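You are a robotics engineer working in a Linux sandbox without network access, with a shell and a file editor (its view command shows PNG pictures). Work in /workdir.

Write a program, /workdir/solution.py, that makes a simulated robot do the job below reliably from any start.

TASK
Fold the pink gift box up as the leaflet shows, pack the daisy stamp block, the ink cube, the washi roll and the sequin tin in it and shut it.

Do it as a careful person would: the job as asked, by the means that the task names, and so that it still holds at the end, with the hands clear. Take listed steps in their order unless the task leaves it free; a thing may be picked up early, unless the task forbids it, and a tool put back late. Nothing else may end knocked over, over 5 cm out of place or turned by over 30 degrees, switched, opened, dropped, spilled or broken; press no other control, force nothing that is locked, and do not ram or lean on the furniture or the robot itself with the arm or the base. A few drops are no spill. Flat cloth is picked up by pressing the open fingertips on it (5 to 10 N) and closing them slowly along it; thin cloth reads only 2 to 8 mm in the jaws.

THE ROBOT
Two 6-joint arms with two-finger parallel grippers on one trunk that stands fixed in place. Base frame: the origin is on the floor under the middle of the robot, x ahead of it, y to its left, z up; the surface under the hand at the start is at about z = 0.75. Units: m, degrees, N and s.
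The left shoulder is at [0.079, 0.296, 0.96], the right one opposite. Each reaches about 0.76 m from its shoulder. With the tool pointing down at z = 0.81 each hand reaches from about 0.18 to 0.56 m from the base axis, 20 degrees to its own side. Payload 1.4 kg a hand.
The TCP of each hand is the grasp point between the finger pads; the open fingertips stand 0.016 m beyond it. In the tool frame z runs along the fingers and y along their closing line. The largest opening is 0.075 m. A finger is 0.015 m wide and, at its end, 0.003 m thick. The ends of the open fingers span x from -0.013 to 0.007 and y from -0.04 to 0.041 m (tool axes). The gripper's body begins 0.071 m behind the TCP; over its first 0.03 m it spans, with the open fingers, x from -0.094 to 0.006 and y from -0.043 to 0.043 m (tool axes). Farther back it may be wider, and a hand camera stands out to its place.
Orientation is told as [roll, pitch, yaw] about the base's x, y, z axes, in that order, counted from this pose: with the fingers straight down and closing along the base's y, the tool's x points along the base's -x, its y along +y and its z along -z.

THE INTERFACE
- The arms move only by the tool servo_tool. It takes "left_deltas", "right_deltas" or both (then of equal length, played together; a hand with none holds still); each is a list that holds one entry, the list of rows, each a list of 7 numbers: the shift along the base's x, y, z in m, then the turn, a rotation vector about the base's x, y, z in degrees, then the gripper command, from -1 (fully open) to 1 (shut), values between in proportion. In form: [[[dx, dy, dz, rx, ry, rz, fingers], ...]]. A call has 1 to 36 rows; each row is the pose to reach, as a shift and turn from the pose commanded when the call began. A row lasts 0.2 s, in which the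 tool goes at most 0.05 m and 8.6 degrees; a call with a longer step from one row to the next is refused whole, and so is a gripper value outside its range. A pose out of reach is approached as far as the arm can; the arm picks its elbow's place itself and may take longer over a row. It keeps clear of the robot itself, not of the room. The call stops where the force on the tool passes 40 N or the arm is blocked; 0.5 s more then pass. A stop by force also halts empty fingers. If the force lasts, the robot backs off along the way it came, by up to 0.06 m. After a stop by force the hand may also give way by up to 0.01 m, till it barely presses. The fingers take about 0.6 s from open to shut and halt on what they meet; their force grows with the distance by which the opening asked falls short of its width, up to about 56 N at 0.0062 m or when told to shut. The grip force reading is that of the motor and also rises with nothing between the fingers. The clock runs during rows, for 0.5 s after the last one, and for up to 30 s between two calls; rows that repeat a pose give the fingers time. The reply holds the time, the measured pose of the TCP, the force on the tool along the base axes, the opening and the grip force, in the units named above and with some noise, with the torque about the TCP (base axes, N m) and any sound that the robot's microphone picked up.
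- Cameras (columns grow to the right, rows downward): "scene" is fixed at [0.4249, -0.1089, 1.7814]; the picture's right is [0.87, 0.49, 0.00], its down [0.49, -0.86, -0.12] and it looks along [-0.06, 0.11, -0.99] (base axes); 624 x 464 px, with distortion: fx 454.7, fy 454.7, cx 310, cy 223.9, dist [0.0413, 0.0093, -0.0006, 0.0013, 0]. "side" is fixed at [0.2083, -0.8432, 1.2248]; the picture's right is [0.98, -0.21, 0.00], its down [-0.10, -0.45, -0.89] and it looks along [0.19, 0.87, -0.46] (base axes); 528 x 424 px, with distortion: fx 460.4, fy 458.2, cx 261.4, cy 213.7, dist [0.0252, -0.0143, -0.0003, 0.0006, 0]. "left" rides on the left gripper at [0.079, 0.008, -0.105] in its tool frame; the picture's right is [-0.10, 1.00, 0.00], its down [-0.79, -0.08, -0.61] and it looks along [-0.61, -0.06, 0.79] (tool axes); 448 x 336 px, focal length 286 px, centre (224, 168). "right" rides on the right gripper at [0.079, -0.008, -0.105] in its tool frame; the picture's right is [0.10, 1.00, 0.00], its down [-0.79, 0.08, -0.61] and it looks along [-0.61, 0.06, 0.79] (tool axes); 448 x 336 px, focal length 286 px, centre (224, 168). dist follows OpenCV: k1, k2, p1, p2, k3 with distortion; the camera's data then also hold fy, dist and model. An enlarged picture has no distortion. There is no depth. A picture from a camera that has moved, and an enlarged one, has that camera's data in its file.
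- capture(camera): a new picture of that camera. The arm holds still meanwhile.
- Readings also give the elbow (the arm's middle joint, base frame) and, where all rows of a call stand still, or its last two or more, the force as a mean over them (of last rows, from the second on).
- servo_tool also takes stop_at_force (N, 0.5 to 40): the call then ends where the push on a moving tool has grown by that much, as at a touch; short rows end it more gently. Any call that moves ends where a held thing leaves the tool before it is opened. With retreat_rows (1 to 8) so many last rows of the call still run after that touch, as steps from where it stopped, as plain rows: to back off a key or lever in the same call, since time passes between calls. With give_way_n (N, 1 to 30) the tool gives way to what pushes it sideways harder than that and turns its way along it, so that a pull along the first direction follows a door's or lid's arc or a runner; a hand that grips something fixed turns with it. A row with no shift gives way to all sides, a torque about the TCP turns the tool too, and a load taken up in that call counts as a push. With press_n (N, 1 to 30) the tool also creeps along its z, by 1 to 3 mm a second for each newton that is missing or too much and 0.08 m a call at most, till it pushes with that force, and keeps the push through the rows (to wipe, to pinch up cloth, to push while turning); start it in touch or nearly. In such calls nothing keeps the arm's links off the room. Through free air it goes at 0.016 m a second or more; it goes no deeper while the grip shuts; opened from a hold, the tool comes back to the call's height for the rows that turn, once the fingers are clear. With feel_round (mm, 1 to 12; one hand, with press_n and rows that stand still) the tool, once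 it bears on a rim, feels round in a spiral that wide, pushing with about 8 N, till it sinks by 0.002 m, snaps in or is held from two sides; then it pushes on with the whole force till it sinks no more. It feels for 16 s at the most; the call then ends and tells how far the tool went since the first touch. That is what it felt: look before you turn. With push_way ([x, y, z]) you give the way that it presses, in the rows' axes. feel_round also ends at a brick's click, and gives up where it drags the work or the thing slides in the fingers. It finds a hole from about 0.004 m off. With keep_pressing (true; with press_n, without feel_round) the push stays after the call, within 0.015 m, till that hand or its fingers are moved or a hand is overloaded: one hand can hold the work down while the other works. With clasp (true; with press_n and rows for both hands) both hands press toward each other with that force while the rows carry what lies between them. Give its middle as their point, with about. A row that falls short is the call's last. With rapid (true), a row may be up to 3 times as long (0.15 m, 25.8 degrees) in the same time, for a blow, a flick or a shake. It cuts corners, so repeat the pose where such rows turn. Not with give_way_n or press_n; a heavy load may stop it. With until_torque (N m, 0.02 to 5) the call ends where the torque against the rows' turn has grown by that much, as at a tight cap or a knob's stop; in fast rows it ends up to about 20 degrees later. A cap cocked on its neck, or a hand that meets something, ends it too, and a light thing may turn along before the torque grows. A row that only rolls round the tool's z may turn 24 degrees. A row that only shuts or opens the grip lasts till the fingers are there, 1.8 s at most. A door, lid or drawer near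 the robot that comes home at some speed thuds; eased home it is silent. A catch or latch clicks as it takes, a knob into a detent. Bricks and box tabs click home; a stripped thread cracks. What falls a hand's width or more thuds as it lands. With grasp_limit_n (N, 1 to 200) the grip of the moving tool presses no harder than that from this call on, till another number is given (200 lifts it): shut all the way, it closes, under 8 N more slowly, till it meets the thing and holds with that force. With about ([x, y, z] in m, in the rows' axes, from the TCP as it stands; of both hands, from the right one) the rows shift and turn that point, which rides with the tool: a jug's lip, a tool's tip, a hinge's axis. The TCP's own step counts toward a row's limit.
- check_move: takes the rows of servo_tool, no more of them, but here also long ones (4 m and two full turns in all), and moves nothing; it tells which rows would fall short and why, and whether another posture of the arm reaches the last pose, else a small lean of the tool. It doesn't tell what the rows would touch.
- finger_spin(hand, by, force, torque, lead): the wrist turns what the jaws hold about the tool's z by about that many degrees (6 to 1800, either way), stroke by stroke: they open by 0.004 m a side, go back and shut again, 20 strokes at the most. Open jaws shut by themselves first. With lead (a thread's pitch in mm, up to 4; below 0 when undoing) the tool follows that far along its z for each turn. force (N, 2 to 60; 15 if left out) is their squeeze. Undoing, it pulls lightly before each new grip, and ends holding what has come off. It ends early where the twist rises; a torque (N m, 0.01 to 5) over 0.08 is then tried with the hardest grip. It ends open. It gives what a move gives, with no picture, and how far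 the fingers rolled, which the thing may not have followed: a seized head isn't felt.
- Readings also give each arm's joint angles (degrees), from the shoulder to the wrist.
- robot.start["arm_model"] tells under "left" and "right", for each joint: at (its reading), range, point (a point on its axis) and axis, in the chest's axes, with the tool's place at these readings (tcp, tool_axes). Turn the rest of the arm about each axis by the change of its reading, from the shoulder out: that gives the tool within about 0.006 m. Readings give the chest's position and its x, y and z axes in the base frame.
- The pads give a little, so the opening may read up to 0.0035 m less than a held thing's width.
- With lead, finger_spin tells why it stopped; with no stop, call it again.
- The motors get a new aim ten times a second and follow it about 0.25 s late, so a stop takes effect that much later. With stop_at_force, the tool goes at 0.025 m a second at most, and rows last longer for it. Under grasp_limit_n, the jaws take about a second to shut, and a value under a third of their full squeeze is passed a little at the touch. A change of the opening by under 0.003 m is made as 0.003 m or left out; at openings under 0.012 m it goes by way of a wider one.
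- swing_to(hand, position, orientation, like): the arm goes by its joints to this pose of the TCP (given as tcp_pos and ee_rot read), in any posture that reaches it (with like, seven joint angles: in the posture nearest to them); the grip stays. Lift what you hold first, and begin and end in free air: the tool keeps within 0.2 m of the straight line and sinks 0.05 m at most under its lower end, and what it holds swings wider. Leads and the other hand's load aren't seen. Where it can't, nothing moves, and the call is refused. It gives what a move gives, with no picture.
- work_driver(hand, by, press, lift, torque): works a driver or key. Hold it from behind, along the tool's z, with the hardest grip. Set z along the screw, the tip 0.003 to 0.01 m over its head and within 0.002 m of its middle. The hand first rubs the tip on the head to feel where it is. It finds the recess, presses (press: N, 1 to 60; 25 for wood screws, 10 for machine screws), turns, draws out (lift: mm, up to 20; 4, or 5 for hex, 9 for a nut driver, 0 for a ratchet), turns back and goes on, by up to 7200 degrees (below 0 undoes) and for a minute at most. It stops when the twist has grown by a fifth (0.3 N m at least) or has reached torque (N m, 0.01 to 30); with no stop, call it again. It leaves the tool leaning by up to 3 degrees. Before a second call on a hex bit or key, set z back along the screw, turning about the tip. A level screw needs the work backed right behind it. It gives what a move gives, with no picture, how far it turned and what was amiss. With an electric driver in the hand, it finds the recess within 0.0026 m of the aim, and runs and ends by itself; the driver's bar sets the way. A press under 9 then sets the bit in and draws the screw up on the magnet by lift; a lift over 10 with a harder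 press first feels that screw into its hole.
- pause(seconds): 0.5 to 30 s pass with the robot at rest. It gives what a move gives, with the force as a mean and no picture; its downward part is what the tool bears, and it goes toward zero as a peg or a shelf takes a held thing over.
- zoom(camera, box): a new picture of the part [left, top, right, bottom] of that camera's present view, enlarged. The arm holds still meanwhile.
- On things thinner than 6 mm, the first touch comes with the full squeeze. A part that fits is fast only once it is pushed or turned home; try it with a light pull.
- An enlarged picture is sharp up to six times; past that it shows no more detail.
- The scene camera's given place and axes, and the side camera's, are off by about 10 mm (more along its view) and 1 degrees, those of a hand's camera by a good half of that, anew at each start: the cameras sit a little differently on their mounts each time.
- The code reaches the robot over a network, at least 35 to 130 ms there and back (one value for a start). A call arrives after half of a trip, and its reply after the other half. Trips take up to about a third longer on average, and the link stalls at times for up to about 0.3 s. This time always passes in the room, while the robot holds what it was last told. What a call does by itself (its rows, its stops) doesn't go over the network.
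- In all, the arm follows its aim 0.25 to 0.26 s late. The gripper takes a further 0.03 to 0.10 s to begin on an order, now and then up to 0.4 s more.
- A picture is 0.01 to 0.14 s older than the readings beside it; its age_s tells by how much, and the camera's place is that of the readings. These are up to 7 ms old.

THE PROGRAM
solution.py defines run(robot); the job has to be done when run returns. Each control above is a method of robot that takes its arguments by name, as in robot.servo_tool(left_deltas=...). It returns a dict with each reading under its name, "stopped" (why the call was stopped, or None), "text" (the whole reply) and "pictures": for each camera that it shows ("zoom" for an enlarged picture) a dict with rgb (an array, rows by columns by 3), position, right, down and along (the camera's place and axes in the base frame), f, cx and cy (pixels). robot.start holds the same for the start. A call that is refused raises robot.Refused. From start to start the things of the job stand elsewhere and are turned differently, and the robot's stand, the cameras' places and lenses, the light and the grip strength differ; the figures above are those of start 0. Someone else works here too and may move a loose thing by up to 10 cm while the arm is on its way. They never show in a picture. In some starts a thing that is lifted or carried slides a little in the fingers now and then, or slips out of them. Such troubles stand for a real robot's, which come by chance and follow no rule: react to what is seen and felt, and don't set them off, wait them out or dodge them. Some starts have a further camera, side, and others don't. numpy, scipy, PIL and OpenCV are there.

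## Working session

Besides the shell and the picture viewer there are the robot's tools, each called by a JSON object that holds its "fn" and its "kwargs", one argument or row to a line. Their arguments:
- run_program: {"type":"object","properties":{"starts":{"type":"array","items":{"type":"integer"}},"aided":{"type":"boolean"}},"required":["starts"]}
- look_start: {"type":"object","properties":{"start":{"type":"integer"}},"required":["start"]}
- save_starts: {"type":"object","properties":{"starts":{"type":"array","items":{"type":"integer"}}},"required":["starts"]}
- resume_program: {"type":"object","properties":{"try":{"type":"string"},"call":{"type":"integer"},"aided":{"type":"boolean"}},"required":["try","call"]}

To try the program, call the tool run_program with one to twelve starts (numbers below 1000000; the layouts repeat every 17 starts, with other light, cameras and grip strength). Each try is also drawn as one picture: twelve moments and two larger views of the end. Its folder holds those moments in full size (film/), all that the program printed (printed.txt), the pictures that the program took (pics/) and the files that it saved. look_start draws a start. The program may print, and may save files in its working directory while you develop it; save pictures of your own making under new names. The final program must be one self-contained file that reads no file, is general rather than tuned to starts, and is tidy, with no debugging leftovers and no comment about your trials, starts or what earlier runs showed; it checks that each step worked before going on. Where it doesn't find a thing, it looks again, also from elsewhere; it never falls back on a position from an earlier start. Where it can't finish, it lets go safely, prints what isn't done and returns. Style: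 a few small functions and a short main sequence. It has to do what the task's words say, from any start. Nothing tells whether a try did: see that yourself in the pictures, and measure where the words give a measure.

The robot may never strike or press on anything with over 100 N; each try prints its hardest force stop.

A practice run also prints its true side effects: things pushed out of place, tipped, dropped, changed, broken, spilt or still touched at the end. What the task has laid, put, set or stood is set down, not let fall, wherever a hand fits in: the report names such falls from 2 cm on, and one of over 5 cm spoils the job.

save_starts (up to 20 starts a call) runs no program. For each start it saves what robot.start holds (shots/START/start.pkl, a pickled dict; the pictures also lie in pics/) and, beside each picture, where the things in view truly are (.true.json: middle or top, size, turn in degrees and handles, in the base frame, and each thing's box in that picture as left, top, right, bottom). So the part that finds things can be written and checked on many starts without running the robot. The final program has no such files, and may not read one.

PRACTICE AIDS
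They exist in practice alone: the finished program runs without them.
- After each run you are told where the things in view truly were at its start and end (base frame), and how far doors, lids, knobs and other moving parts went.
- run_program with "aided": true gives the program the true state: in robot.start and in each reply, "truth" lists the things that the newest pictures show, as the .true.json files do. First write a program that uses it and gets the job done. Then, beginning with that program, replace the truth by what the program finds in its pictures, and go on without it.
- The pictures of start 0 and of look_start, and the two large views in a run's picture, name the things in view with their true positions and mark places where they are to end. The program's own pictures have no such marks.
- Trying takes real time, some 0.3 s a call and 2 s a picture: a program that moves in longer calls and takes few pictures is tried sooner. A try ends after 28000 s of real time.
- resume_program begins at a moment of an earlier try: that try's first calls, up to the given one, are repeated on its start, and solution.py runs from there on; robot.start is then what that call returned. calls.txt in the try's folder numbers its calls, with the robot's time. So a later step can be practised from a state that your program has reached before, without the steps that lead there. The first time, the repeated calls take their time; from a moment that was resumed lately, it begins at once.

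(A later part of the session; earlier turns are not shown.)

{"fn": "run_program", "kwargs": {
  "starts": [31,28,20,19,23,24,26,27,29,30,32,33],
  "aided": true
}}

```text
start 31: the program ran to its end; ended at 1478 s after 638 calls; force stops 0; side effects: none; picture: runs/096_start31/film.png
truly, at the start (base frame, m): pink gift box middle [0.51, -0.159, 0.751], turned 166.0 degrees; daisy stamp block middle [0.635, 0.145, 0.768], turned -128.0 degrees; pink gift box inside top [0.509, -0.16, 0.753], turned 166.0 degrees; ink cube middle [0.581, 0.085, 0.768], turned -138.0 degrees; washi roll middle [0.568, 0.205, 0.768], turned 48.0 degrees; sequin tin middle [0.514, 0.145, 0.767], turned -122.0 degrees; pink gift box right side middle [0.393, -0.129, 0.751], turned to 0.0 degrees (shut 90.0, open 0.0); pink gift box right front ear middle [0.421, -0.02, 0.751], turned to -0.0 degrees (shut 90.0, open 0.0); pink gift box right back ear middle [0.366, -0.236, 0.751], turned to 0.0 degrees (shut 90.0, open 0.0); pink gift box front wall middle [0.537, -0.051, 0.751], turned to -0.0 degrees (shut 90.0, open 0.0); order board middle [0.574, 0.145, 0.754], turned -132.0 degrees; pink gift box wall top middle [0.544, -0.025, 0.751], turned to -0.0 degrees (shut 90.0, open 0.0); pink gift box back wall middle [0.483, -0.266, 0.751], turned to -0.0 degrees (shut 90.0, open 0.0); pink gift box inner wall middle [0.55, 0.001, 0.751], turned to 0.0 degrees (shut 90.0, open 0.0); pink gift box right lid wing middle [0.349, -0.344, 0.751], turned to 0.0 degrees (shut 90.0, open 0.0); pink gift box lid middle [0.457, -0.368, 0.751], turned to 0.0 degrees (shut 90.0, open 0.0)
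truly, at the end (base frame, m): pink gift box middle [0.397, -0.303, 0.751], turned -170.0 degrees; daisy stamp block middle [0.342, -0.193, 0.76], turned -179.0 degrees; pink gift box inside top [0.398, -0.305, 0.753], turned -170.0 degrees; ink cube middle [0.559, 0.069, 0.768], turned -88.0 degrees; washi roll middle [0.568, 0.205, 0.768], turned 48.0 degrees; sequin tin middle [0.514, 0.145, 0.767], turned -122.0 degrees; pink gift box right lid wing middle [0.341, -0.505, 0.838], turned to 93.1 degrees (shut 90.0, open 0.0); pink gift box lid flap middle [0.443, -0.561, 0.883], turned to 67.4 degrees (shut 90.0, open 0.0); pink gift box lid middle [0.431, -0.496, 0.821], turned to -0.6 degrees (shut 90.0, open 0.0); pink gift box right back ear middle [0.343, -0.397, 0.776], turned to 89.4 degrees (shut 90.0, open 0.0); pink gift box back wall middle [0.416, -0.408, 0.765], turned to 32.6 degrees (shut 90.0, open 0.0); pink gift box right side middle [0.302, -0.32, 0.776], turned to 88.9 degrees (shut 90.0, open 0.0); pink gift box left lid wing middle [0.52, -0.474, 0.838], turned to 93.5 degrees (shut 90.0, open 0.0); pink gift box left back ear middle [0.481, -0.374, 0.776], turned to 86.7 degrees (shut 90.0, open 0.0); pink gift box right front ear middle [0.316, -0.233, 0.776], turned to 89.6 degrees (shut 90.0, open 0.0); pink gift box wall top middle [0.383, -0.221, 0.8], turned to 82.4 degrees (shut 90.0, open 0.0)
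truly, parts that move: pink gift box right side turns from 90 (shut) to 0 (open) degrees: 0 at the start, 0 to 144.4 on the way, 88.9 at the end; pink gift box right front ear turns from 90 (shut) to 0 (open) degrees: -0 at the start, -23.3 to 143.8 on the way, 89.6 at the end; pink gift box right back ear turns from 90 (shut) to 0 (open) degrees: 0 at the start, -23.2 to 151 on the way, 89.4 at the end; pink gift box front wall turns from 90 (shut) to 0 (open) degrees: -0 at the start, -0.1 to 90.9 on the way, 89.5 at the end; pink gift box wall top turns from 90 (shut) to 0 (open) degrees: -0 at the start, -0 to 98.3 on the way, 82.4 at the end; pink gift box back wall turns from 90 (shut) to 0 (open) degrees: -0 at the start, -0.1 to 33.6 on the way, 32.6 at the end; pink gift box inner wall turns from 90 (shut) to 0 (open) degrees: 0 at the start, -1.2 to 109.5 on the way, 96.6 at the end; pink gift box right lid wing turns from 90 (shut) to 0 (open) degrees: 0 at the start, 0 to 155.5 on the way, 93.1 at the end

start 28: the program ran to its end; ended at 1645 s after 762 calls; force stops 0; side effects: none; picture: runs/096_start28/film.png
truly, at the start (base frame, m): pink gift box middle [0.488, -0.3, 0.751], turned 168.0 degrees; daisy stamp block middle [0.515, 0.005, 0.768], turned 150.0 degrees; pink gift box inside top [0.488, -0.302, 0.753], turned 168.0 degrees; ink cube middle [0.449, 0.05, 0.768], turned 140.0 degrees; washi roll middle [0.565, 0.08, 0.768], turned -34.0 degrees; sequin tin middle [0.499, 0.125, 0.767], turned 156.0 degrees; pink gift box right front ear middle [0.392, -0.165, 0.751], turned to -0.0 degrees (shut 90.0, open 0.0); pink gift box right side middle [0.37, -0.276, 0.751], turned to 0.0 degrees (shut 90.0, open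 0.0); pink gift box right back ear middle [0.348, -0.384, 0.751], turned to 0.0 degrees (shut 90.0, open 0.0); pink gift box front wall middle [0.51, -0.191, 0.751], turned to -0.0 degrees (shut 90.0, open 0.0); pink gift box wall top middle [0.516, -0.165, 0.751], turned to -0.0 degrees (shut 90.0, open 0.0); pink gift box inner wall middle [0.521, -0.138, 0.751], turned to 0.0 degrees (shut 90.0, open 0.0); pink gift box back wall middle [0.466, -0.408, 0.751], turned to -0.0 degrees (shut 90.0, open 0.0); pink gift box right lid wing middle [0.335, -0.493, 0.751], turned to 0.0 degrees (shut 90.0, open 0.0); order board middle [0.507, 0.065, 0.754], turned 146.0 degrees; pink gift box left front ear middle [0.629, -0.214, 0.751], turned to -0.0 degrees (shut 90.0, open 0.0)
truly, at the end (base frame, m): pink gift box middle [0.402, -0.155, 0.751], turned -177.0 degrees; daisy stamp block middle [0.367, -0.189, 0.763], turned 94.0 degrees; pink gift box inside top [0.402, -0.157, 0.753], turned -177.0 degrees; ink cube middle [0.442, -0.178, 0.763], turned 124.0 degrees; washi roll middle [0.364, -0.129, 0.763], turned -92.0 degrees; sequin tin middle [0.443, -0.118, 0.762], turned 119.0 degrees; pink gift box right back ear middle [0.337, -0.243, 0.776], turned to 89.4 degrees (shut 90.0, open 0.0); pink gift box back wall middle [0.407, -0.243, 0.776], turned to 87.9 degrees (shut 90.0, open 0.0); pink gift box right lid wing middle [0.311, -0.165, 0.777], turned to 93.0 degrees (shut 90.0, open 0.0); pink gift box right side middle [0.306, -0.161, 0.776], turned to 89.6 degrees (shut 90.0, open 0.0); pink gift box left back ear middle [0.476, -0.235, 0.776], turned to 89.4 degrees (shut 90.0, open 0.0); pink gift box lid middle [0.402, -0.162, 0.796], turned to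 94.5 degrees (shut 90.0, open 0.0)
truly, parts that move: pink gift box right front ear turns from 90 (shut) to 0 (open) degrees: -0 at the start, -18.3 to 143.6 on the way, 89.6 at the end; pink gift box right side turns from 90 (shut) to 0 (open) degrees: 0 at the start, 0 to 142.6 on the way, 89.6 at the end; pink gift box right back ear turns from 90 (shut) to 0 (open) degrees: 0 at the start, -18.3 to 149.9 on the way, 89.4 at the end; pink gift box front wall turns from 90 (shut) to 0 (open) degrees: -0 at the start, -0.1 to 91.2 on the way, 89.4 at the end; pink gift box wall top turns from 90 (shut) to 0 (open) degrees: -0 at the start, -0 to 97 on the way, 92.7 at the end; pink gift box inner wall turns from 90 (shut) to 0 (open) degrees: 0 at the start, -0.1 to 109.7 on the way, 86.4 at the end; pink gift box back wall turns from 90 (shut) to 0 (open) degrees: -0 at the start, -0.1 to 90.5 on the way, 87.9 at the end; pink gift box right lid wing turns from 90 (shut) to 0 (open) degrees: 0 at the start, 0 to 156.1 on the way, 93 at the end

start 20: the program ran to its end; ended at 1042 s after 414 calls; force stops 0; side effects: none; picture: runs/096_start20/film.png
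truly, at the start (base frame, m): pink gift box middle [0.552, -0.21, 0.751], turned 159.0 degrees; daisy stamp block middle [0.492, 0.154, 0.768], turned -45.0 degrees; pink gift box inside top [0.551, -0.211, 0.753], turned 159.0 degrees; ink cube middle [0.544, 0.093, 0.768], turned -55.0 degrees; washi roll middle [0.424, 0.095, 0.768], turned 131.0 degrees; sequin tin middle [0.476, 0.034, 0.767], turned -39.0 degrees; pink gift box right side middle [0.439, -0.167, 0.751], turned to 0.0 degrees (shut 90.0, open 0.0); pink gift box right back ear middle [0.4, -0.27, 0.751], turned to 0.0 degrees (shut 90.0, open 0.0); pink gift box right front ear middle [0.48, -0.062, 0.751], turned to -0.0 degrees (shut 90.0, open 0.0); pink gift box right lid wing middle [0.37, -0.375, 0.751], turned to 0.0 degrees (shut 90.0, open 0.0); pink gift box back wall middle [0.513, -0.313, 0.751], turned to -0.0 degrees (shut 90.0, open 0.0); pink gift box front wall middle [0.592, -0.106, 0.751], turned to -0.0 degrees (shut 90.0, open 0.0); order board middle [0.484, 0.094, 0.754], turned -49.0 degrees; pink gift box wall top middle [0.601, -0.081, 0.751], turned to -0.0 degrees (shut 90.0, open 0.0); pink gift box inner wall middle [0.611, -0.056, 0.751], turned to 0.0 degrees (shut 90.0, open 0.0); pink gift box lid middle [0.475, -0.412, 0.751], turned to 0.0 degrees (shut 90.0, open 0.0)
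truly, at the end (base frame, m): pink gift box middle [0.39, -0.224, 0.752], turned 169.0 degrees; daisy stamp block middle [0.492, 0.154, 0.768], turned -45.0 degrees; pink gift box inside top [0.389, -0.226, 0.753], turned 169.0 degrees; ink cube middle [0.544, 0.093, 0.768], turned -55.0 degrees; washi roll middle [0.424, 0.095, 0.768], turned 131.0 degrees; sequin tin middle [0.476, 0.034, 0.767], turned -39.0 degrees; pink gift box lid flap middle [0.328, -0.536, 0.752], turned to 0.0 degrees (shut 90.0, open 0.0); pink gift box right lid wing middle [0.239, -0.418, 0.751], turned to -0.0 degrees (shut 90.0, open 0.0); pink gift box lid middle [0.348, -0.437, 0.751], turned to 0.0 degrees (shut 90.0, open 0.0); pink gift box right back ear middle [0.303, -0.293, 0.777], turned to 88.4 degrees (shut 90.0, open 0.0); pink gift box left lid wing middle [0.456, -0.461, 0.752], turned to 0.1 degrees (shut 90.0, open 0.0); pink gift box back wall middle [0.368, -0.333, 0.751], turned to 0.0 degrees (shut 90.0, open 0.0); pink gift box left back ear middle [0.449, -0.322, 0.782], turned to 87.2 degrees (shut 90.0, open 0.0); pink gift box right side middle [0.293, -0.205, 0.776], turned to 85.6 degrees (shut 90.0, open 0.0); pink gift box left side middle [0.491, -0.244, 0.775], turned to 73.2 degrees (shut 90.0, open 0.0); pink gift box right front ear middle [0.338, -0.128, 0.778], turned to 87.7 degrees (shut 90.0, open 0.0)
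truly, parts that move: pink gift box right side turns from 90 (shut) to 0 (open) degrees: 0 at the start, 0 to 144.2 on the way, 85.6 at the end; pink gift box right back ear turns from 90 (shut) to 0 (open) degrees: 0 at the start, -22.6 to 149.4 on the way, 88.4 at the end; pink gift box right front ear turns from 90 (shut) to 0 (open) degrees: -0 at the start, -22.6 to 148.3 on the way, 87.7 at the end; pink gift box right lid wing turns from 90 (shut) to 0 (open) degrees: 0 at the start, 0 to 0 on the way, -0 at the end; pink gift box back wall turns from 90 (shut) to 0 (open) degrees: -0 at the start, -0.3 to 0.1 on the way, 0 at the end; pink gift box front wall turns from 90 (shut) to 0 (open) degrees: -0 at the start, -0.1 to 0.4 on the way, -0 at the end; pink gift box wall top turns from 90 (shut) to 0 (open) degrees: -0 at the start, -0 to 0.5 on the way, 0 at the end; pink gift box inner wall turns from 90 (shut) to 0 (open) degrees: 0 at the start, 0 to 0.1 on the way, 0.1 at the end

start 19: the program ran to its end; ended at 1370 s after 652 calls; force stops 0; side effects: none; picture: runs/096_start19/film.png
truly, at the start (base frame, m): pink gift box middle [0.389, -0.09, 0.751], turned 149.0 degrees; daisy stamp block middle [0.49, 0.223, 0.768], turned -167.0 degrees; pink gift box inside top [0.388, -0.092, 0.753], turned 149.0 degrees; ink cube middle [0.411, 0.211, 0.768], turned -177.0 degrees; washi roll middle [0.476, 0.312, 0.768], turned 9.0 degrees; sequin tin middle [0.397, 0.3, 0.767], turned -161.0 degrees; pink gift box right side middle [0.286, -0.027, 0.751], turned to 0.0 degrees (shut 90.0, open 0.0); order board middle [0.443, 0.262, 0.754], turned -171.0 degrees; pink gift box right back ear middle [0.229, -0.122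, 0.751], turned to 0.0 degrees (shut 90.0, open 0.0); pink gift box right front ear middle [0.345, 0.069, 0.751], turned to -0.0 degrees (shut 90.0, open 0.0); pink gift box back wall middle [0.331, -0.185, 0.751], turned to -0.0 degrees (shut 90.0, open 0.0); pink gift box front wall middle [0.447, 0.004, 0.751], turned to -0.0 degrees (shut 90.0, open 0.0); pink gift box wall top middle [0.461, 0.028, 0.751], turned to -0.0 degrees (shut 90.0, open 0.0); pink gift box inner wall middle [0.475, 0.051, 0.751], turned to -0.0 degrees (shut 90.0, open 0.0); pink gift box right lid wing middle [0.18, -0.22, 0.751], turned to 0.0 degrees (shut 90.0, open 0.0); pink gift box lid middle [0.276, -0.275, 0.751], turned to -0.0 degrees (shut 90.0, open 0.0)
truly, at the end (base frame, m): pink gift box middle [0.393, -0.151, 0.752], turned -178.0 degrees; daisy stamp block middle [0.49, 0.223, 0.768], turned -167.0 degrees; pink gift box inside top [0.393, -0.153, 0.753], turned -178.0 degrees; ink cube middle [0.411, 0.211, 0.768], turned -177.0 degrees; washi roll middle [0.476, 0.312, 0.768], turned 9.0 degrees; sequin tin middle [0.397, 0.3, 0.767], turned -161.0 degrees; pink gift box right lid wing middle [0.289, -0.373, 0.752], turned to 0.1 degrees (shut 90.0, open 0.0); pink gift box lid flap middle [0.402, -0.468, 0.752], turned to 0.1 degrees (shut 90.0, open 0.0); pink gift box lid middle [0.399, -0.367, 0.751], turned to 0.0 degrees (shut 90.0, open 0.0); pink gift box right back ear middle [0.326, -0.237, 0.776], turned to 88.3 degrees (shut 90.0, open 0.0); pink gift box back wall middle [0.396, -0.262, 0.752], turned to -0.0 degrees (shut 90.0, open 0.0); pink gift box left lid wing middle [0.51, -0.367, 0.752], turned to 0.1 degrees (shut 90.0, open 0.0); order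 board middle [0.443, 0.262, 0.754], turned -171.0 degrees; pink gift box left back ear middle [0.465, -0.234, 0.776], turned to 86.4 degrees (shut 90.0, open 0.0); pink gift box right side middle [0.296, -0.154, 0.776], turned to 88.7 degrees (shut 90.0, open 0.0)
truly, parts that move: pink gift box right side turns from 90 (shut) to 0 (open) degrees: 0 at the start, 0 to 142.5 on the way, 88.7 at the end; pink gift box right back ear turns from 90 (shut) to 0 (open) degrees: 0 at the start, -18.1 to 149.1 on the way, 88.3 at the end; pink gift box right front ear turns from 90 (shut) to 0 (open) degrees: -0 at the start, -18.2 to 147.6 on the way, 89.6 at the end; pink gift box back wall turns from 90 (shut) to 0 (open) degrees: -0 at the start, -0.3 to 0.1 on the way, -0 at the end; pink gift box front wall turns from 90 (shut) to 0 (open) degrees: -0 at the start, -0.1 to 90.8 on the way, 89.5 at the end; pink gift box wall top turns from 90 (shut) to 0 (open) degrees: -0 at the start, -0 to 98.5 on the way, 80.3 at the end; pink gift box inner wall turns from 90 (shut) to 0 (open) degrees: -0 at the start, -1.1 to 110.4 on the way, 98.7 at the end; pink gift box right lid wing turns from 90 (shut) to 0 (open) degrees: 0 at the start, 0 to 0.1 on the way, 0.1 at the end

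start 23: the program ran to its end; ended at 1524 s after 668 calls; force stops 0; side effects: none; picture: runs/096_start23/film.png
truly, at the start (base frame, m): pink gift box middle [0.411, -0.119, 0.751], turned -171.0 degrees; daisy stamp block middle [0.35, 0.221, 0.768], turned 65.0 degrees; pink gift box inside top [0.411, -0.121, 0.753], turned -171.0 degrees; ink cube middle [0.389, 0.291, 0.768], turned 55.0 degrees; washi roll middle [0.428, 0.177, 0.768], turned -119.0 degrees; sequin tin middle [0.467, 0.247, 0.767], turned 71.0 degrees; pink gift box right front ear middle [0.274, -0.027, 0.751], turned to -0.0 degrees (shut 90.0, open 0.0); pink gift box right side middle [0.292, -0.138, 0.751], turned to 0.0 degrees (shut 90.0, open 0.0); order board middle [0.409, 0.234, 0.754], turned 61.0 degrees; pink gift box front wall middle [0.394, -0.009, 0.751], turned to -0.0 degrees (shut 90.0, open 0.0); pink gift box wall top middle [0.389, 0.018, 0.751], turned to -0.0 degrees (shut 90.0, open 0.0); pink gift box inner wall middle [0.385, 0.044, 0.751], turned to 0.0 degrees (shut 90.0, open 0.0); pink gift box right back ear middle [0.309, -0.247, 0.751], turned to 0.0 degrees (shut 90.0, open 0.0); pink gift box back wall middle [0.428, -0.228, 0.751], turned to -0.0 degrees (shut 90.0, open 0.0); pink gift box left front ear middle [0.512, 0.011, 0.751], turned to -0.0 degrees (shut 90.0, open 0.0); pink gift box left side middle [0.53, -0.1, 0.751], turned to 0.0 degrees (shut 90.0, open 0.0)
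truly, at the end (base frame, m): pink gift box middle [0.381, -0.159, 0.751], turned -177.0 degrees; daisy stamp block middle [0.341, -0.19, 0.763], turned 19.0 degrees; pink gift box inside top [0.381, -0.161, 0.753], turned -177.0 degrees; ink cube middle [0.423, -0.185, 0.763], turned 19.0 degrees; washi roll middle [0.341, -0.126, 0.763], turned 177.0 degrees; sequin tin middle [0.421, -0.129, 0.762], turned 8.0 degrees; pink gift box right back ear middle [0.315, -0.246, 0.776], turned to 89.4 degrees (shut 90.0, open 0.0); pink gift box back wall middle [0.385, -0.247, 0.776], turned to 87.5 degrees (shut 90.0, open 0.0); order board middle [0.415, 0.243, 0.754], turned 61.0 degrees; pink gift box left back ear middle [0.454, -0.24, 0.776], turned to 89.4 degrees (shut 90.0, open 0.0); pink gift box right lid wing middle [0.291, -0.168, 0.778], turned to 94.2 degrees (shut 90.0, open 0.0); pink gift box right side middle [0.284, -0.164, 0.776], turned to 89.7 degrees (shut 90.0, open 0.0); pink gift box lid middle [0.381, -0.166, 0.796], turned to 94.8 degrees (shut 90.0, open 0.0)
truly, parts that move: pink gift box right front ear turns from 90 (shut) to 0 (open) degrees: -0 at the start, -27.7 to 143.7 on the way, 89.6 at the end; pink gift box right side turns from 90 (shut) to 0 (open) degrees: 0 at the start, 0 to 146 on the way, 89.7 at the end; pink gift box front wall turns from 90 (shut) to 0 (open) degrees: -0 at the start, -0.1 to 90.8 on the way, 89.4 at the end; pink gift box wall top turns from 90 (shut) to 0 (open) degrees: -0 at the start, -0.1 to 98.4 on the way, 94 at the end; pink gift box inner wall turns from 90 (shut) to 0 (open) degrees: 0 at the start, -1.2 to 109.3 on the way, 85.1 at the end; pink gift box right back ear turns from 90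 (shut) to 0 (open) degrees: 0 at the start, -27.6 to 147.3 on the way, 89.4 at the end; pink gift box back wall turns from 90 (shut) to 0 (open) degrees: -0 at the start, -0.2 to 90.5 on the way, 87.5 at the end; pink gift box left front ear turns from 90 (shut) to 0 (open) degrees: -0 at the start, -12.8 to 149.3 on the way, 89.6 at the end

start 24: the program ran to its end; ended at 1598 s after 725 calls; force stops 0; side effects: none; picture: runs/096_start24/film.png
truly, at the start (base frame, m): pink gift box middle [0.435, -0.115, 0.751], turned 172.0 degrees; daisy stamp block middle [0.45, 0.257, 0.768], turned -80.0 degrees; pink gift box inside top [0.435, -0.117, 0.753], turned 172.0 degrees; ink cube middle [0.459, 0.177, 0.768], turned -90.0 degrees; washi roll middle [0.36, 0.247, 0.768], turned 96.0 degrees; sequin tin middle [0.369, 0.167, 0.767], turned -74.0 degrees; order board middle [0.409, 0.212, 0.754], turned -84.0 degrees; pink gift box right side middle [0.315, -0.098, 0.751], turned to 0.0 degrees (shut 90.0, open 0.0); pink gift box right front ear middle [0.332, 0.013, 0.751], turned to -0.0 degrees (shut 90.0, open 0.0); pink gift box right back ear middle [0.3, -0.207, 0.751], turned to 0.0 degrees (shut 90.0, open 0.0); pink gift box inner wall middle [0.459, 0.048, 0.751], turned to 0.0 degrees (shut 90.0, open 0.0); pink gift box wall top middle [0.455, 0.021, 0.751], turned to -0.0 degrees (shut 90.0, open 0.0); pink gift box front wall middle [0.451, -0.006, 0.751], turned to -0.0 degrees (shut 90.0, open 0.0); pink gift box back wall middle [0.419, -0.225, 0.751], turned to -0.0 degrees (shut 90.0, open 0.0); pink gift box right lid wing middle [0.293, -0.316, 0.751], turned to 0.0 degrees (shut 90.0, open 0.0); pink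 gift box lid middle [0.403, -0.329, 0.751], turned to 0.0 degrees (shut 90.0, open 0.0)
truly, at the end (base frame, m): pink gift box middle [0.374, -0.148, 0.751], turned -179.0 degrees; daisy stamp block middle [0.337, -0.178, 0.763], turned -180.0 degrees; pink gift box inside top [0.374, -0.15, 0.753], turned -179.0 degrees; ink cube middle [0.417, -0.175, 0.763], turned -149.0 degrees; washi roll middle [0.334, -0.114, 0.763], turned 26.0 degrees; sequin tin middle [0.415, -0.115, 0.762], turned -133.0 degrees; pink gift box right back ear middle [0.306, -0.233, 0.776], turned to 89.4 degrees (shut 90.0, open 0.0); pink gift box back wall middle [0.376, -0.236, 0.776], turned to 87.5 degrees (shut 90.0, open 0.0); order board middle [0.41, 0.212, 0.754], turned -84.0 degrees; pink gift box left back ear middle [0.445, -0.231, 0.775], turned to 89.4 degrees (shut 90.0, open 0.0); pink gift box right lid wing middle [0.284, -0.154, 0.778], turned to 94.7 degrees (shut 90.0, open 0.0); pink gift box right side middle [0.278, -0.149, 0.776], turned to 89.6 degrees (shut 90.0, open 0.0)
truly, parts that move: pink gift box right side turns from 90 (shut) to 0 (open) degrees: 0 at the start, 0 to 146.3 on the way, 89.6 at the end; pink gift box right front ear turns from 90 (shut) to 0 (open) degrees: -0 at the start, -27.9 to 147.7 on the way, 89.6 at the end; pink gift box right back ear turns from 90 (shut) to 0 (open) degrees: 0 at the start, -27.9 to 150.6 on the way, 89.4 at the end; pink gift box inner wall turns from 90 (shut) to 0 (open) degrees: 0 at the start, -0.7 to 109.3 on the way, 85.5 at the end; pink gift box wall top turns from 90 (shut) to 0 (open) degrees: -0 at the start, -0 to 98.3 on the way, 93.6 at the end; pink gift box front wall turns from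 90 (shut) to 0 (open) degrees: -0 at the start, -0.1 to 90.6 on the way, 89.4 at the end; pink gift box back wall turns from 90 (shut) to 0 (open) degrees: -0 at the start, -0.3 to 90.5 on the way, 87.5 at the end; pink gift box right lid wing turns from 90 (shut) to 0 (open) degrees: 0 at the start, 0 to 158.8 on the way, 94.7 at the end

start 26: the program ran to its end; ended at 1389 s after 635 calls; force stops 0; side effects: none; picture: runs/096_start26/film.png
truly, at the start (base frame, m): pink gift box middle [0.398, -0.153, 0.751], turned -177.0 degrees; daisy stamp block middle [0.499, 0.195, 0.768], turned -88.0 degrees; pink gift box inside top [0.398, -0.155, 0.753], turned -177.0 degrees; ink cube middle [0.497, 0.115, 0.768], turned -98.0 degrees; washi roll middle [0.409, 0.198, 0.768], turned 88.0 degrees; sequin tin middle [0.407, 0.118, 0.767], turned -82.0 degrees; pink gift box right side middle [0.278, -0.16, 0.751], turned to 0.0 degrees (shut 90.0, open 0.0); pink gift box right front ear middle [0.272, -0.047, 0.751], turned to -0.0 degrees (shut 90.0, open 0.0); pink gift box right back ear middle [0.284, -0.27, 0.751], turned to 0.0 degrees (shut 90.0, open 0.0); pink gift box front wall middle [0.392, -0.043, 0.751], turned to -0.0 degrees (shut 90.0, open 0.0); pink gift box wall top middle [0.391, -0.015, 0.751], turned to -0.0 degrees (shut 90.0, open 0.0); pink gift box back wall middle [0.404, -0.264, 0.751], turned to -0.0 degrees (shut 90.0, open 0.0); pink gift box inner wall middle [0.389, 0.012, 0.751], turned to 0.0 degrees (shut 90.0, open 0.0); pink gift box left side middle [0.519, -0.147, 0.751], turned to 0.0 degrees (shut 90.0, open 0.0); pink gift box right lid wing middle [0.3, -0.378, 0.751], turned to 0.0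 degrees (shut 90.0, open 0.0); pink gift box left front ear middle [0.513, -0.035, 0.751], turned to -0.0 degrees (shut 90.0, open 0.0)
truly, at the end (base frame, m): pink gift box middle [0.379, -0.151, 0.751], turned -177.0 degrees; daisy stamp block middle [0.342, -0.185, 0.763], turned -177.0 degrees; pink gift box inside top [0.379, -0.152, 0.753], turned -177.0 degrees; ink cube middle [0.423, -0.179, 0.763], turned -147.0 degrees; washi roll middle [0.341, -0.124, 0.763], turned 25.0 degrees; sequin tin middle [0.419, -0.123, 0.762], turned -130.0 degrees; pink gift box right back ear middle [0.314, -0.238, 0.776], turned to 89.4 degrees (shut 90.0, open 0.0); pink gift box back wall middle [0.383, -0.238, 0.776], turned to 87.5 degrees (shut 90.0, open 0.0); pink gift box left back ear middle [0.453, -0.231, 0.776], turned to 89.4 degrees (shut 90.0, open 0.0); pink gift box right lid wing middle [0.289, -0.16, 0.777], turned to 93.6 degrees (shut 90.0, open 0.0); pink gift box right side middle [0.283, -0.155, 0.776], turned to 89.6 degrees (shut 90.0, open 0.0); pink gift box lid middle [0.379, -0.158, 0.796], turned to 94.8 degrees (shut 90.0, open 0.0)
truly, parts that move: pink gift box right side turns from 90 (shut) to 0 (open) degrees: 0 at the start, 0 to 144.9 on the way, 89.6 at the end; pink gift box right front ear turns from 90 (shut) to 0 (open) degrees: -0 at the start, -24.7 to 146 on the way, 89.6 at the end; pink gift box right back ear turns from 90 (shut) to 0 (open) degrees: 0 at the start, -24.7 to 147.1 on the way, 89.4 at the end; pink gift box front wall turns from 90 (shut) to 0 (open) degrees: -0 at the start, -0.1 to 90.8 on the way, 89.4 at the end; pink gift box wall top turns from 90 (shut) to 0 (open) degrees: -0 at the start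, -0 to 98.5 on the way, 91.5 at the end; pink gift box back wall turns from 90 (shut) to 0 (open) degrees: -0 at the start, -0.1 to 90.5 on the way, 87.5 at the end; pink gift box inner wall turns from 90 (shut) to 0 (open) degrees: 0 at the start, -1 to 109.5 on the way, 87.7 at the end; pink gift box left side turns from 90 (shut) to 0 (open) degrees: 0 at the start, 0 to 141.8 on the way, 89.7 at the end

start 27: the program ran to its end; ended at 1670 s after 869 calls; force stops 9, the hardest at 52 N; side effects: none; picture: runs/096_start27/film.png
truly, at the start (base frame, m): pink gift box middle [0.477, -0.131, 0.751], turned 176.0 degrees; daisy stamp block middle [0.346, 0.18, 0.768], turned 109.0 degrees; pink gift box inside top [0.477, -0.133, 0.753], turned 176.0 degrees; ink cube middle [0.326, 0.258, 0.768], turned 99.0 degrees; washi roll middle [0.433, 0.203, 0.768], turned -75.0 degrees; sequin tin middle [0.413, 0.281, 0.767], turned 115.0 degrees; pink gift box right front ear middle [0.365, -0.011, 0.751], turned to -0.0 degrees (shut 90.0, open 0.0); pink gift box right side middle [0.357, -0.123, 0.751], turned to 0.0 degrees (shut 90.0, open 0.0); order board middle [0.38, 0.231, 0.754], turned 105.0 degrees; pink gift box right back ear middle [0.349, -0.233, 0.751], turned to 0.0 degrees (shut 90.0, open 0.0); pink gift box front wall middle [0.485, -0.021, 0.751], turned to -0.0 degrees (shut 90.0, open 0.0); pink gift box wall top middle [0.487, 0.006, 0.751], turned to -0.0 degrees (shut 90.0, open 0.0); pink gift box inner wall middle [0.489, 0.033, 0.751], turned to 0.0 degrees (shut 90.0, open 0.0); pink gift box back wall middle [0.469, -0.242, 0.751], turned to -0.0 degrees (shut 90.0, open 0.0); pink gift box right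 lid wing middle [0.351, -0.342, 0.751], turned to 0.0 degrees (shut 90.0, open 0.0); pink gift box left front ear middle [0.605, -0.028, 0.751], turned to -0.0 degrees (shut 90.0, open 0.0)
truly, at the end (base frame, m): pink gift box middle [0.365, -0.146, 0.752], turned 178.0 degrees; daisy stamp block middle [0.346, 0.18, 0.768], turned 109.0 degrees; pink gift box inside top [0.365, -0.148, 0.753], turned 178.0 degrees; ink cube middle [0.326, 0.258, 0.768], turned 99.0 degrees; washi roll middle [0.433, 0.203, 0.768], turned -75.0 degrees; sequin tin middle [0.413, 0.281, 0.767], turned 115.0 degrees; pink gift box lid flap middle [0.355, -0.463, 0.752], turned to 0.1 degrees (shut 90.0, open 0.0); pink gift box right lid wing middle [0.248, -0.362, 0.752], turned to 0.2 degrees (shut 90.0, open 0.0); pink gift box lid middle [0.358, -0.362, 0.751], turned to 0.0 degrees (shut 90.0, open 0.0); pink gift box left lid wing middle [0.449, -0.368, 0.77], turned to 92.6 degrees (shut 90.0, open 0.0); pink gift box right back ear middle [0.293, -0.227, 0.776], turned to 88.8 degrees (shut 90.0, open 0.0); pink gift box back wall middle [0.362, -0.257, 0.752], turned to -0.0 degrees (shut 90.0, open 0.0); order board middle [0.38, 0.231, 0.754], turned 105.0 degrees; pink gift box left back ear middle [0.432, -0.232, 0.775], turned to 87.5 degrees (shut 90.0, open 0.0)
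truly, parts that move: pink gift box right front ear turns from 90 (shut) to 0 (open) degrees: -0 at the start, -27.9 to 141.7 on the way, 89.6 at the end; pink gift box right side turns from 90 (shut) to 0 (open) degrees: 0 at the start, 0 to 146.7 on the way, 88.9 at the end; pink gift box right back ear turns from 90 (shut) to 0 (open) degrees: 0 at the start, -27.9 to 150 on the way, 88.8 at the end; pink gift box front wall turns from 90 (shut) to 0 (open) degrees: -0 at the start, -0.1 to 90.8 on the way, 89.5 at the end; pink gift box wall top turns from 90 (shut) to 0 (open) degrees: -0 at the start, -0 to 98.5 on the way, 82.4 at the end; pink gift box inner wall turns from 90 (shut) to 0 (open) degrees: 0 at the start, -1 to 108.8 on the way, 96.7 at the end; pink gift box back wall turns from 90 (shut) to 0 (open) degrees: -0 at the start, -0.3 to 0.1 on the way, -0 at the end; pink gift box right lid wing turns from 90 (shut) to 0 (open) degrees: 0 at the start, 0 to 0.2 on the way, 0.2 at the end

start 29: the program ran to its end; ended at 1546 s after 676 calls; force stops 0; side effects: none; picture: runs/096_start29/film.png
truly, at the start (base frame, m): pink gift box middle [0.429, -0.187, 0.751], turned -170.0 degrees; daisy stamp block middle [0.428, 0.106, 0.768], turned 84.0 degrees; pink gift box inside top [0.429, -0.189, 0.753], turned -170.0 degrees; ink cube middle [0.442, 0.184, 0.768], turned 74.0 degrees; washi roll middle [0.517, 0.09, 0.768], turned -100.0 degrees; sequin tin middle [0.531, 0.169, 0.767], turned 90.0 degrees; pink gift box right front ear middle [0.291, -0.097, 0.751], turned to -0.0 degrees (shut 90.0, open 0.0); pink gift box right side middle [0.31, -0.208, 0.751], turned to 0.0 degrees (shut 90.0, open 0.0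); pink gift box front wall middle [0.41, -0.078, 0.751], turned to -0.0 degrees (shut 90.0, open 0.0); pink gift box wall top middle [0.405, -0.051, 0.751], turned to -0.0 degrees (shut 90.0, open 0.0); pink gift box inner wall middle [0.401, -0.025, 0.751], turned to 0.0 degrees (shut 90.0, open 0.0); pink gift box right back ear middle [0.329, -0.316, 0.751], turned to 0.0 degrees (shut 90.0, open 0.0); pink gift box left front ear middle [0.528, -0.056, 0.751], turned to -0.0 degrees (shut 90.0, open 0.0); pink gift box back wall middle [0.448, -0.296, 0.751], turned to -0.0 degrees (shut 90.0, open 0.0); pink gift box left side middle [0.548, -0.166, 0.751], turned to 0.0 degrees (shut 90.0, open 0.0); order board middle [0.48, 0.137, 0.754], turned 80.0 degrees
truly, at the end (base frame, m): pink gift box middle [0.386, -0.153, 0.751], turned -179.0 degrees; daisy stamp block middle [0.345, -0.185, 0.763], turned 32.0 degrees; pink gift box inside top [0.386, -0.155, 0.753], turned -179.0 degrees; ink cube middle [0.426, -0.181, 0.763], turned 17.0 degrees; washi roll middle [0.347, -0.121, 0.763], turned -159.0 degrees; sequin tin middle [0.427, -0.127, 0.762], turned 31.0 degrees; pink gift box right back ear middle [0.318, -0.238, 0.776], turned to 89.4 degrees (shut 90.0, open 0.0); pink gift box back wall middle [0.387, -0.24, 0.776], turned to 87.6 degrees (shut 90.0, open 0.0); pink gift box left back ear middle [0.457, -0.235, 0.775], turned to 89.4 degrees (shut 90.0, open 0.0); pink gift box right lid wing middle [0.295, -0.159, 0.777], turned to 92.1 degrees (shut 90.0, open 0.0); pink gift box right side middle [0.289, -0.155, 0.776], turned to 89.6 degrees (shut 90.0, open 0.0); pink gift box lid middle [0.386, -0.16, 0.796], turned to 94.7 degrees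 (shut 90.0, open 0.0)
truly, parts that move: pink gift box right front ear turns from 90 (shut) to 0 (open) degrees: -0 at the start, -19.5 to 146.5 on the way, 89.6 at the end; pink gift box right side turns from 90 (shut) to 0 (open) degrees: 0 at the start, 0 to 143 on the way, 89.6 at the end; pink gift box front wall turns from 90 (shut) to 0 (open) degrees: -0 at the start, -0.1 to 90.8 on the way, 89.4 at the end; pink gift box wall top turns from 90 (shut) to 0 (open) degrees: -0 at the start, -0 to 98.6 on the way, 90.5 at the end; pink gift box inner wall turns from 90 (shut) to 0 (open) degrees: 0 at the start, -1.1 to 108.9 on the way, 88.6 at the end; pink gift box right back ear turns from 90 (shut) to 0 (open) degrees: 0 at the start, -19.5 to 147.9 on the way, 89.4 at the end; pink gift box left front ear turns from 90 (shut) to 0 (open) degrees: -0 at the start, -21.4 to 144.5 on the way, 89.6 at the end; pink gift box back wall turns from 90 (shut) to 0 (open) degrees: -0 at the start, -0.3 to 90.5 on the way, 87.6 at the end

start 30: the program ran to its end; ended at 1517 s after 666 calls; force stops 0; side effects: none; picture: runs/096_start30/film.png
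truly, at the start (base frame, m): pink gift box middle [0.449, -0.085, 0.751], turned 168.0 degrees; daisy stamp block middle [0.365, 0.349, 0.768], turned -26.0 degrees; pink gift box inside top [0.448, -0.086, 0.753], turned 168.0 degrees; ink cube middle [0.434, 0.309, 0.768], turned -36.0 degrees; washi roll middle [0.32, 0.272, 0.768], turned 150.0 degrees; sequin tin middle [0.389, 0.231, 0.767], turned -20.0 degrees; order board middle [0.377, 0.29, 0.754], turned -30.0 degrees; pink gift box right side middle [0.331, -0.059, 0.751], turned to 0.0 degrees (shut 90.0, open 0.0); pink gift box right front ear middle [0.355, 0.05, 0.751], turned to -0.0 degrees (shut 90.0, open 0.0); pink gift box right back ear middle [0.308, -0.167, 0.751], turned to 0.0 degrees (shut 90.0, open 0.0); pink gift box front wall middle [0.472, 0.023, 0.751], turned to -0.0 degrees (shut 90.0, open 0.0); pink gift box back wall middle [0.425, -0.193, 0.751], turned to -0.0 degrees (shut 90.0, open 0.0); pink gift box wall top middle [0.478, 0.05, 0.751], turned to -0.0 degrees (shut 90.0, open 0.0); pink gift box right lid wing middle [0.294, -0.276, 0.751], turned to 0.0 degrees (shut 90.0, open 0.0); pink gift box inner wall middle [0.484, 0.077, 0.751], turned to -0.0 degrees (shut 90.0, open 0.0); pink gift box lid middle [0.403, -0.296, 0.751], turned to 0.0 degrees (shut 90.0, open 0.0)
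truly, at the end (base frame, m): pink gift box middle [0.379, -0.131, 0.751], turned -178.0 degrees; daisy stamp block middle [0.339, -0.155, 0.763], turned -87.0 degrees; pink gift box inside top [0.379, -0.132, 0.753], turned -178.0 degrees; ink cube middle [0.419, -0.153, 0.763], turned -73.0 degrees; washi roll middle [0.336, -0.091, 0.763], turned 80.0 degrees; sequin tin middle [0.42, -0.09, 0.762], turned -90.0 degrees; order board middle [0.378, 0.29, 0.754], turned -30.0 degrees; pink gift box right back ear middle [0.312, -0.216, 0.776], turned to 89.5 degrees (shut 90.0, open 0.0); pink gift box back wall middle [0.382, -0.218, 0.776], turned to 87.7 degrees (shut 90.0, open 0.0); pink gift box left back ear middle [0.451, -0.212, 0.776], turned to 89.4 degrees (shut 90.0, open 0.0)
truly, parts that move: pink gift box right side turns from 90 (shut) to 0 (open) degrees: 0 at the start, 0 to 146.9 on the way, 89.6 at the end; pink gift box right front ear turns from 90 (shut) to 0 (open) degrees: -0 at the start, -29 to 139 on the way, 89.6 at the end; pink gift box right back ear turns from 90 (shut) to 0 (open) degrees: 0 at the start, -28.9 to 152.3 on the way, 89.5 at the end; pink gift box front wall turns from 90 (shut) to 0 (open) degrees: -0 at the start, -0.1 to 90.8 on the way, 89.4 at the end; pink gift box back wall turns from 90 (shut) to 0 (open) degrees: -0 at the start, -0.2 to 90.5 on the way, 87.7 at the end; pink gift box wall top turns from 90 (shut) to 0 (open) degrees: -0 at the start, -0 to 98.4 on the way, 92.4 at the end; pink gift box right lid wing turns from 90 (shut) to 0 (open) degrees: 0 at the start, 0 to 159.5 on the way, 95.1 at the end; pink gift box inner wall turns from 90 (shut) to 0 (open) degrees: -0 at the start, -0.9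 to 109.2 on the way, 86.7 at the end

start 32: the program ran to its end; ended at 1248 s after 587 calls; force stops 1, the hardest at 40 N; side effects: none; picture: runs/096_start32/film.png
truly, at the start (base frame, m): pink gift box middle [0.419, -0.158, 0.751], turned 166.0 degrees; daisy stamp block middle [0.421, 0.173, 0.768], turned -105.0 degrees; pink gift box inside top [0.419, -0.16, 0.753], turned 166.0 degrees; ink cube middle [0.396, 0.097, 0.768], turned -115.0 degrees; washi roll middle [0.336, 0.201, 0.768], turned 71.0 degrees; sequin tin middle [0.311, 0.125, 0.767], turned -99.0 degrees; pink gift box right side middle [0.302, -0.129, 0.751], turned to 0.0 degrees (shut 90.0, open 0.0); order board middle [0.366, 0.149, 0.754], turned -109.0 degrees; pink gift box right back ear middle [0.276, -0.235, 0.751], turned to 0.0 degrees (shut 90.0, open 0.0); pink gift box right front ear middle [0.33, -0.019, 0.751], turned to -0.0 degrees (shut 90.0, open 0.0); pink gift box back wall middle [0.392, -0.265, 0.751], turned to -0.0 degrees (shut 90.0, open 0.0); pink gift box front wall middle [0.446, -0.05, 0.751], turned to -0.0 degrees (shut 90.0, open 0.0); pink gift box wall top middle [0.453, -0.024, 0.751], turned to -0.0 degrees (shut 90.0, open 0.0); pink gift box right lid wing middle [0.259, -0.344, 0.751], turned to 0.0 degrees (shut 90.0, open 0.0); pink gift box inner wall middle [0.46, 0.002, 0.751], turned to 0.0 degrees (shut 90.0, open 0.0); pink gift box lid middle [0.367, -0.368, 0.751], turned to 0.0 degrees (shut 90.0, open 0.0)
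truly, at the end (base frame, m): pink gift box middle [0.377, -0.162, 0.752], turned 179.0 degrees; daisy stamp block middle [0.421, 0.173, 0.768], turned -105.0 degrees; pink gift box inside top [0.377, -0.164, 0.753], turned 179.0 degrees; ink cube middle [0.396, 0.097, 0.768], turned -115.0 degrees; washi roll middle [0.336, 0.201, 0.768], turned 71.0 degrees; sequin tin middle [0.311, 0.125, 0.767], turned -99.0 degrees; pink gift box lid flap middle [0.37, -0.48, 0.752], turned to 0.1 degrees (shut 90.0, open 0.0); pink gift box right lid wing middle [0.261, -0.379, 0.752], turned to 0.1 degrees (shut 90.0, open 0.0); pink gift box lid middle [0.372, -0.379, 0.751], turned to 0.0 degrees (shut 90.0, open 0.0); pink gift box left lid wing middle [0.468, -0.384, 0.77], turned to 76.6 degrees (shut 90.0, open 0.0); pink gift box right back ear middle [0.305, -0.246, 0.776], turned to 86.5 degrees (shut 90.0, open 0.0); pink gift box back wall middle [0.374, -0.273, 0.752], turned to -0.0 degrees (shut 90.0, open 0.0); pink gift box left back ear middle [0.444, -0.249, 0.775], turned to 86.3 degrees (shut 90.0, open 0.0); pink gift box right side middle [0.28, -0.16, 0.776], turned to 88.9 degrees (shut 90.0, open 0.0)
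truly, parts that move: pink gift box right side turns from 90 (shut) to 0 (open) degrees: 0 at the start, 0 to 143.6 on the way, 88.9 at the end; pink gift box right back ear turns from 90 (shut) to 0 (open) degrees: 0 at the start, -21.1 to 148.9 on the way, 86.5 at the end; pink gift box right front ear turns from 90 (shut) to 0 (open) degrees: -0 at the start, -21.1 to 146 on the way, 89.6 at the end; pink gift box back wall turns from 90 (shut) to 0 (open) degrees: -0 at the start, -0.1 to 0.1 on the way, -0 at the end; pink gift box front wall turns from 90 (shut) to 0 (open) degrees: -0 at the start, -0.1 to 90.8 on the way, 89.5 at the end; pink gift box wall top turns from 90 (shut) to 0 (open) degrees: -0 at the start, -0.1 to 98.5 on the way, 82.2 at the end; pink gift box right lid wing turns from 90 (shut) to 0 (open) degrees: 0 at the start, 0 to 0.1 on the way, 0.1 at the end; pink gift box inner wall turns from 90 (shut) to 0 (open) degrees: 0 at the start, -0.1 to 108.7 on the way, 96.9 at the end

start 33: the program ran to its end; ended at 1435 s after 648 calls; force stops 0; side effects: none; picture: runs/096_start33/film.png
truly, at the start (base frame, m): pink gift box middle [0.498, -0.231, 0.751], turned 172.0 degrees; daisy stamp block middle [0.487, 0.063, 0.768], turned 151.0 degrees; pink gift box inside top [0.497, -0.232, 0.753], turned 172.0 degrees; ink cube middle [0.42, 0.106, 0.768], turned 141.0 degrees; washi roll middle [0.536, 0.139, 0.768], turned -33.0 degrees; sequin tin middle [0.468, 0.182, 0.767], turned 157.0 degrees; pink gift box right side middle [0.378, -0.215, 0.751], turned to 0.0 degrees (shut 90.0, open 0.0); pink gift box right front ear middle [0.393, -0.104, 0.751], turned to -0.0 degrees (shut 90.0, open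 0.0); pink gift box right back ear middle [0.364, -0.324, 0.751], turned to 0.0 degrees (shut 90.0, open 0.0); pink gift box front wall middle [0.512, -0.121, 0.751], turned to -0.0 degrees (shut 90.0, open 0.0); pink gift box wall top middle [0.516, -0.094, 0.751], turned to -0.0 degrees (shut 90.0, open 0.0); pink gift box inner wall middle [0.519, -0.067, 0.751], turned to 0.0 degrees (shut 90.0, open 0.0); pink gift box back wall middle [0.483, -0.341, 0.751], turned to -0.0 degrees (shut 90.0, open 0.0); pink gift box right lid wing middle [0.359, -0.434, 0.751], turned to 0.0 degrees (shut 90.0, open 0.0); pink gift box left side middle [0.617, -0.247, 0.751], turned to 0.0 degrees (shut 90.0, open 0.0); pink gift box left front ear middle [0.632, -0.135, 0.751], turned to -0.0 degrees (shut 90.0, open 0.0)
truly, at the end (base frame, m): pink gift box middle [0.392, -0.156, 0.751], turned -179.0 degrees; daisy stamp block middle [0.353, -0.19, 0.763], turned 92.0 degrees; pink gift box inside top [0.392, -0.158, 0.753], turned -179.0 degrees; ink cube middle [0.429, -0.184, 0.763], turned 121.0 degrees; washi roll middle [0.35, -0.13, 0.763], turned -96.0 degrees; sequin tin middle [0.43, -0.129, 0.762], turned 103.0 degrees; pink gift box right back ear middle [0.325, -0.241, 0.776], turned to 89.4 degrees (shut 90.0, open 0.0); pink gift box back wall middle [0.394, -0.244, 0.776], turned to 87.5 degrees (shut 90.0, open 0.0); pink gift box left back ear middle [0.464, -0.238, 0.775], turned to 89.4 degrees (shut 90.0, open 0.0); pink gift box right lid wing middle [0.301, -0.163, 0.777], turned to 93.7 degrees (shut 90.0, open 0.0); pink gift box right side middle [0.295, -0.159, 0.776], turned to 89.8 degrees (shut 90.0, open 0.0); pink gift box lid middle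 [0.392, -0.163, 0.796], turned to 94.8 degrees (shut 90.0, open 0.0)
truly, parts that move: pink gift box right side turns from 90 (shut) to 0 (open) degrees: 0 at the start, 0 to 145.5 on the way, 89.8 at the end; pink gift box right front ear turns from 90 (shut) to 0 (open) degrees: -0 at the start, -26.3 to 145.6 on the way, 89.6 at the end; pink gift box right back ear turns from 90 (shut) to 0 (open) degrees: 0 at the start, -26.3 to 149.2 on the way, 89.4 at the end; pink gift box front wall turns from 90 (shut) to 0 (open) degrees: -0 at the start, -0.1 to 90.7 on the way, 89.4 at the end; pink gift box wall top turns from 90 (shut) to 0 (open) degrees: -0 at the start, -0.1 to 98.1 on the way, 94.8 at the end; pink gift box inner wall turns from 90 (shut) to 0 (open) degrees: 0 at the start, -1 to 108.9 on the way, 84.3 at the end; pink gift box back wall turns from 90 (shut) to 0 (open) degrees: -0 at the start, -0.1 to 90.5 on the way, 87.5 at the end; pink gift box right lid wing turns from 90 (shut) to 0 (open) degrees: 0 at the start, 0 to 157.5 on the way, 93.7 at the end
```

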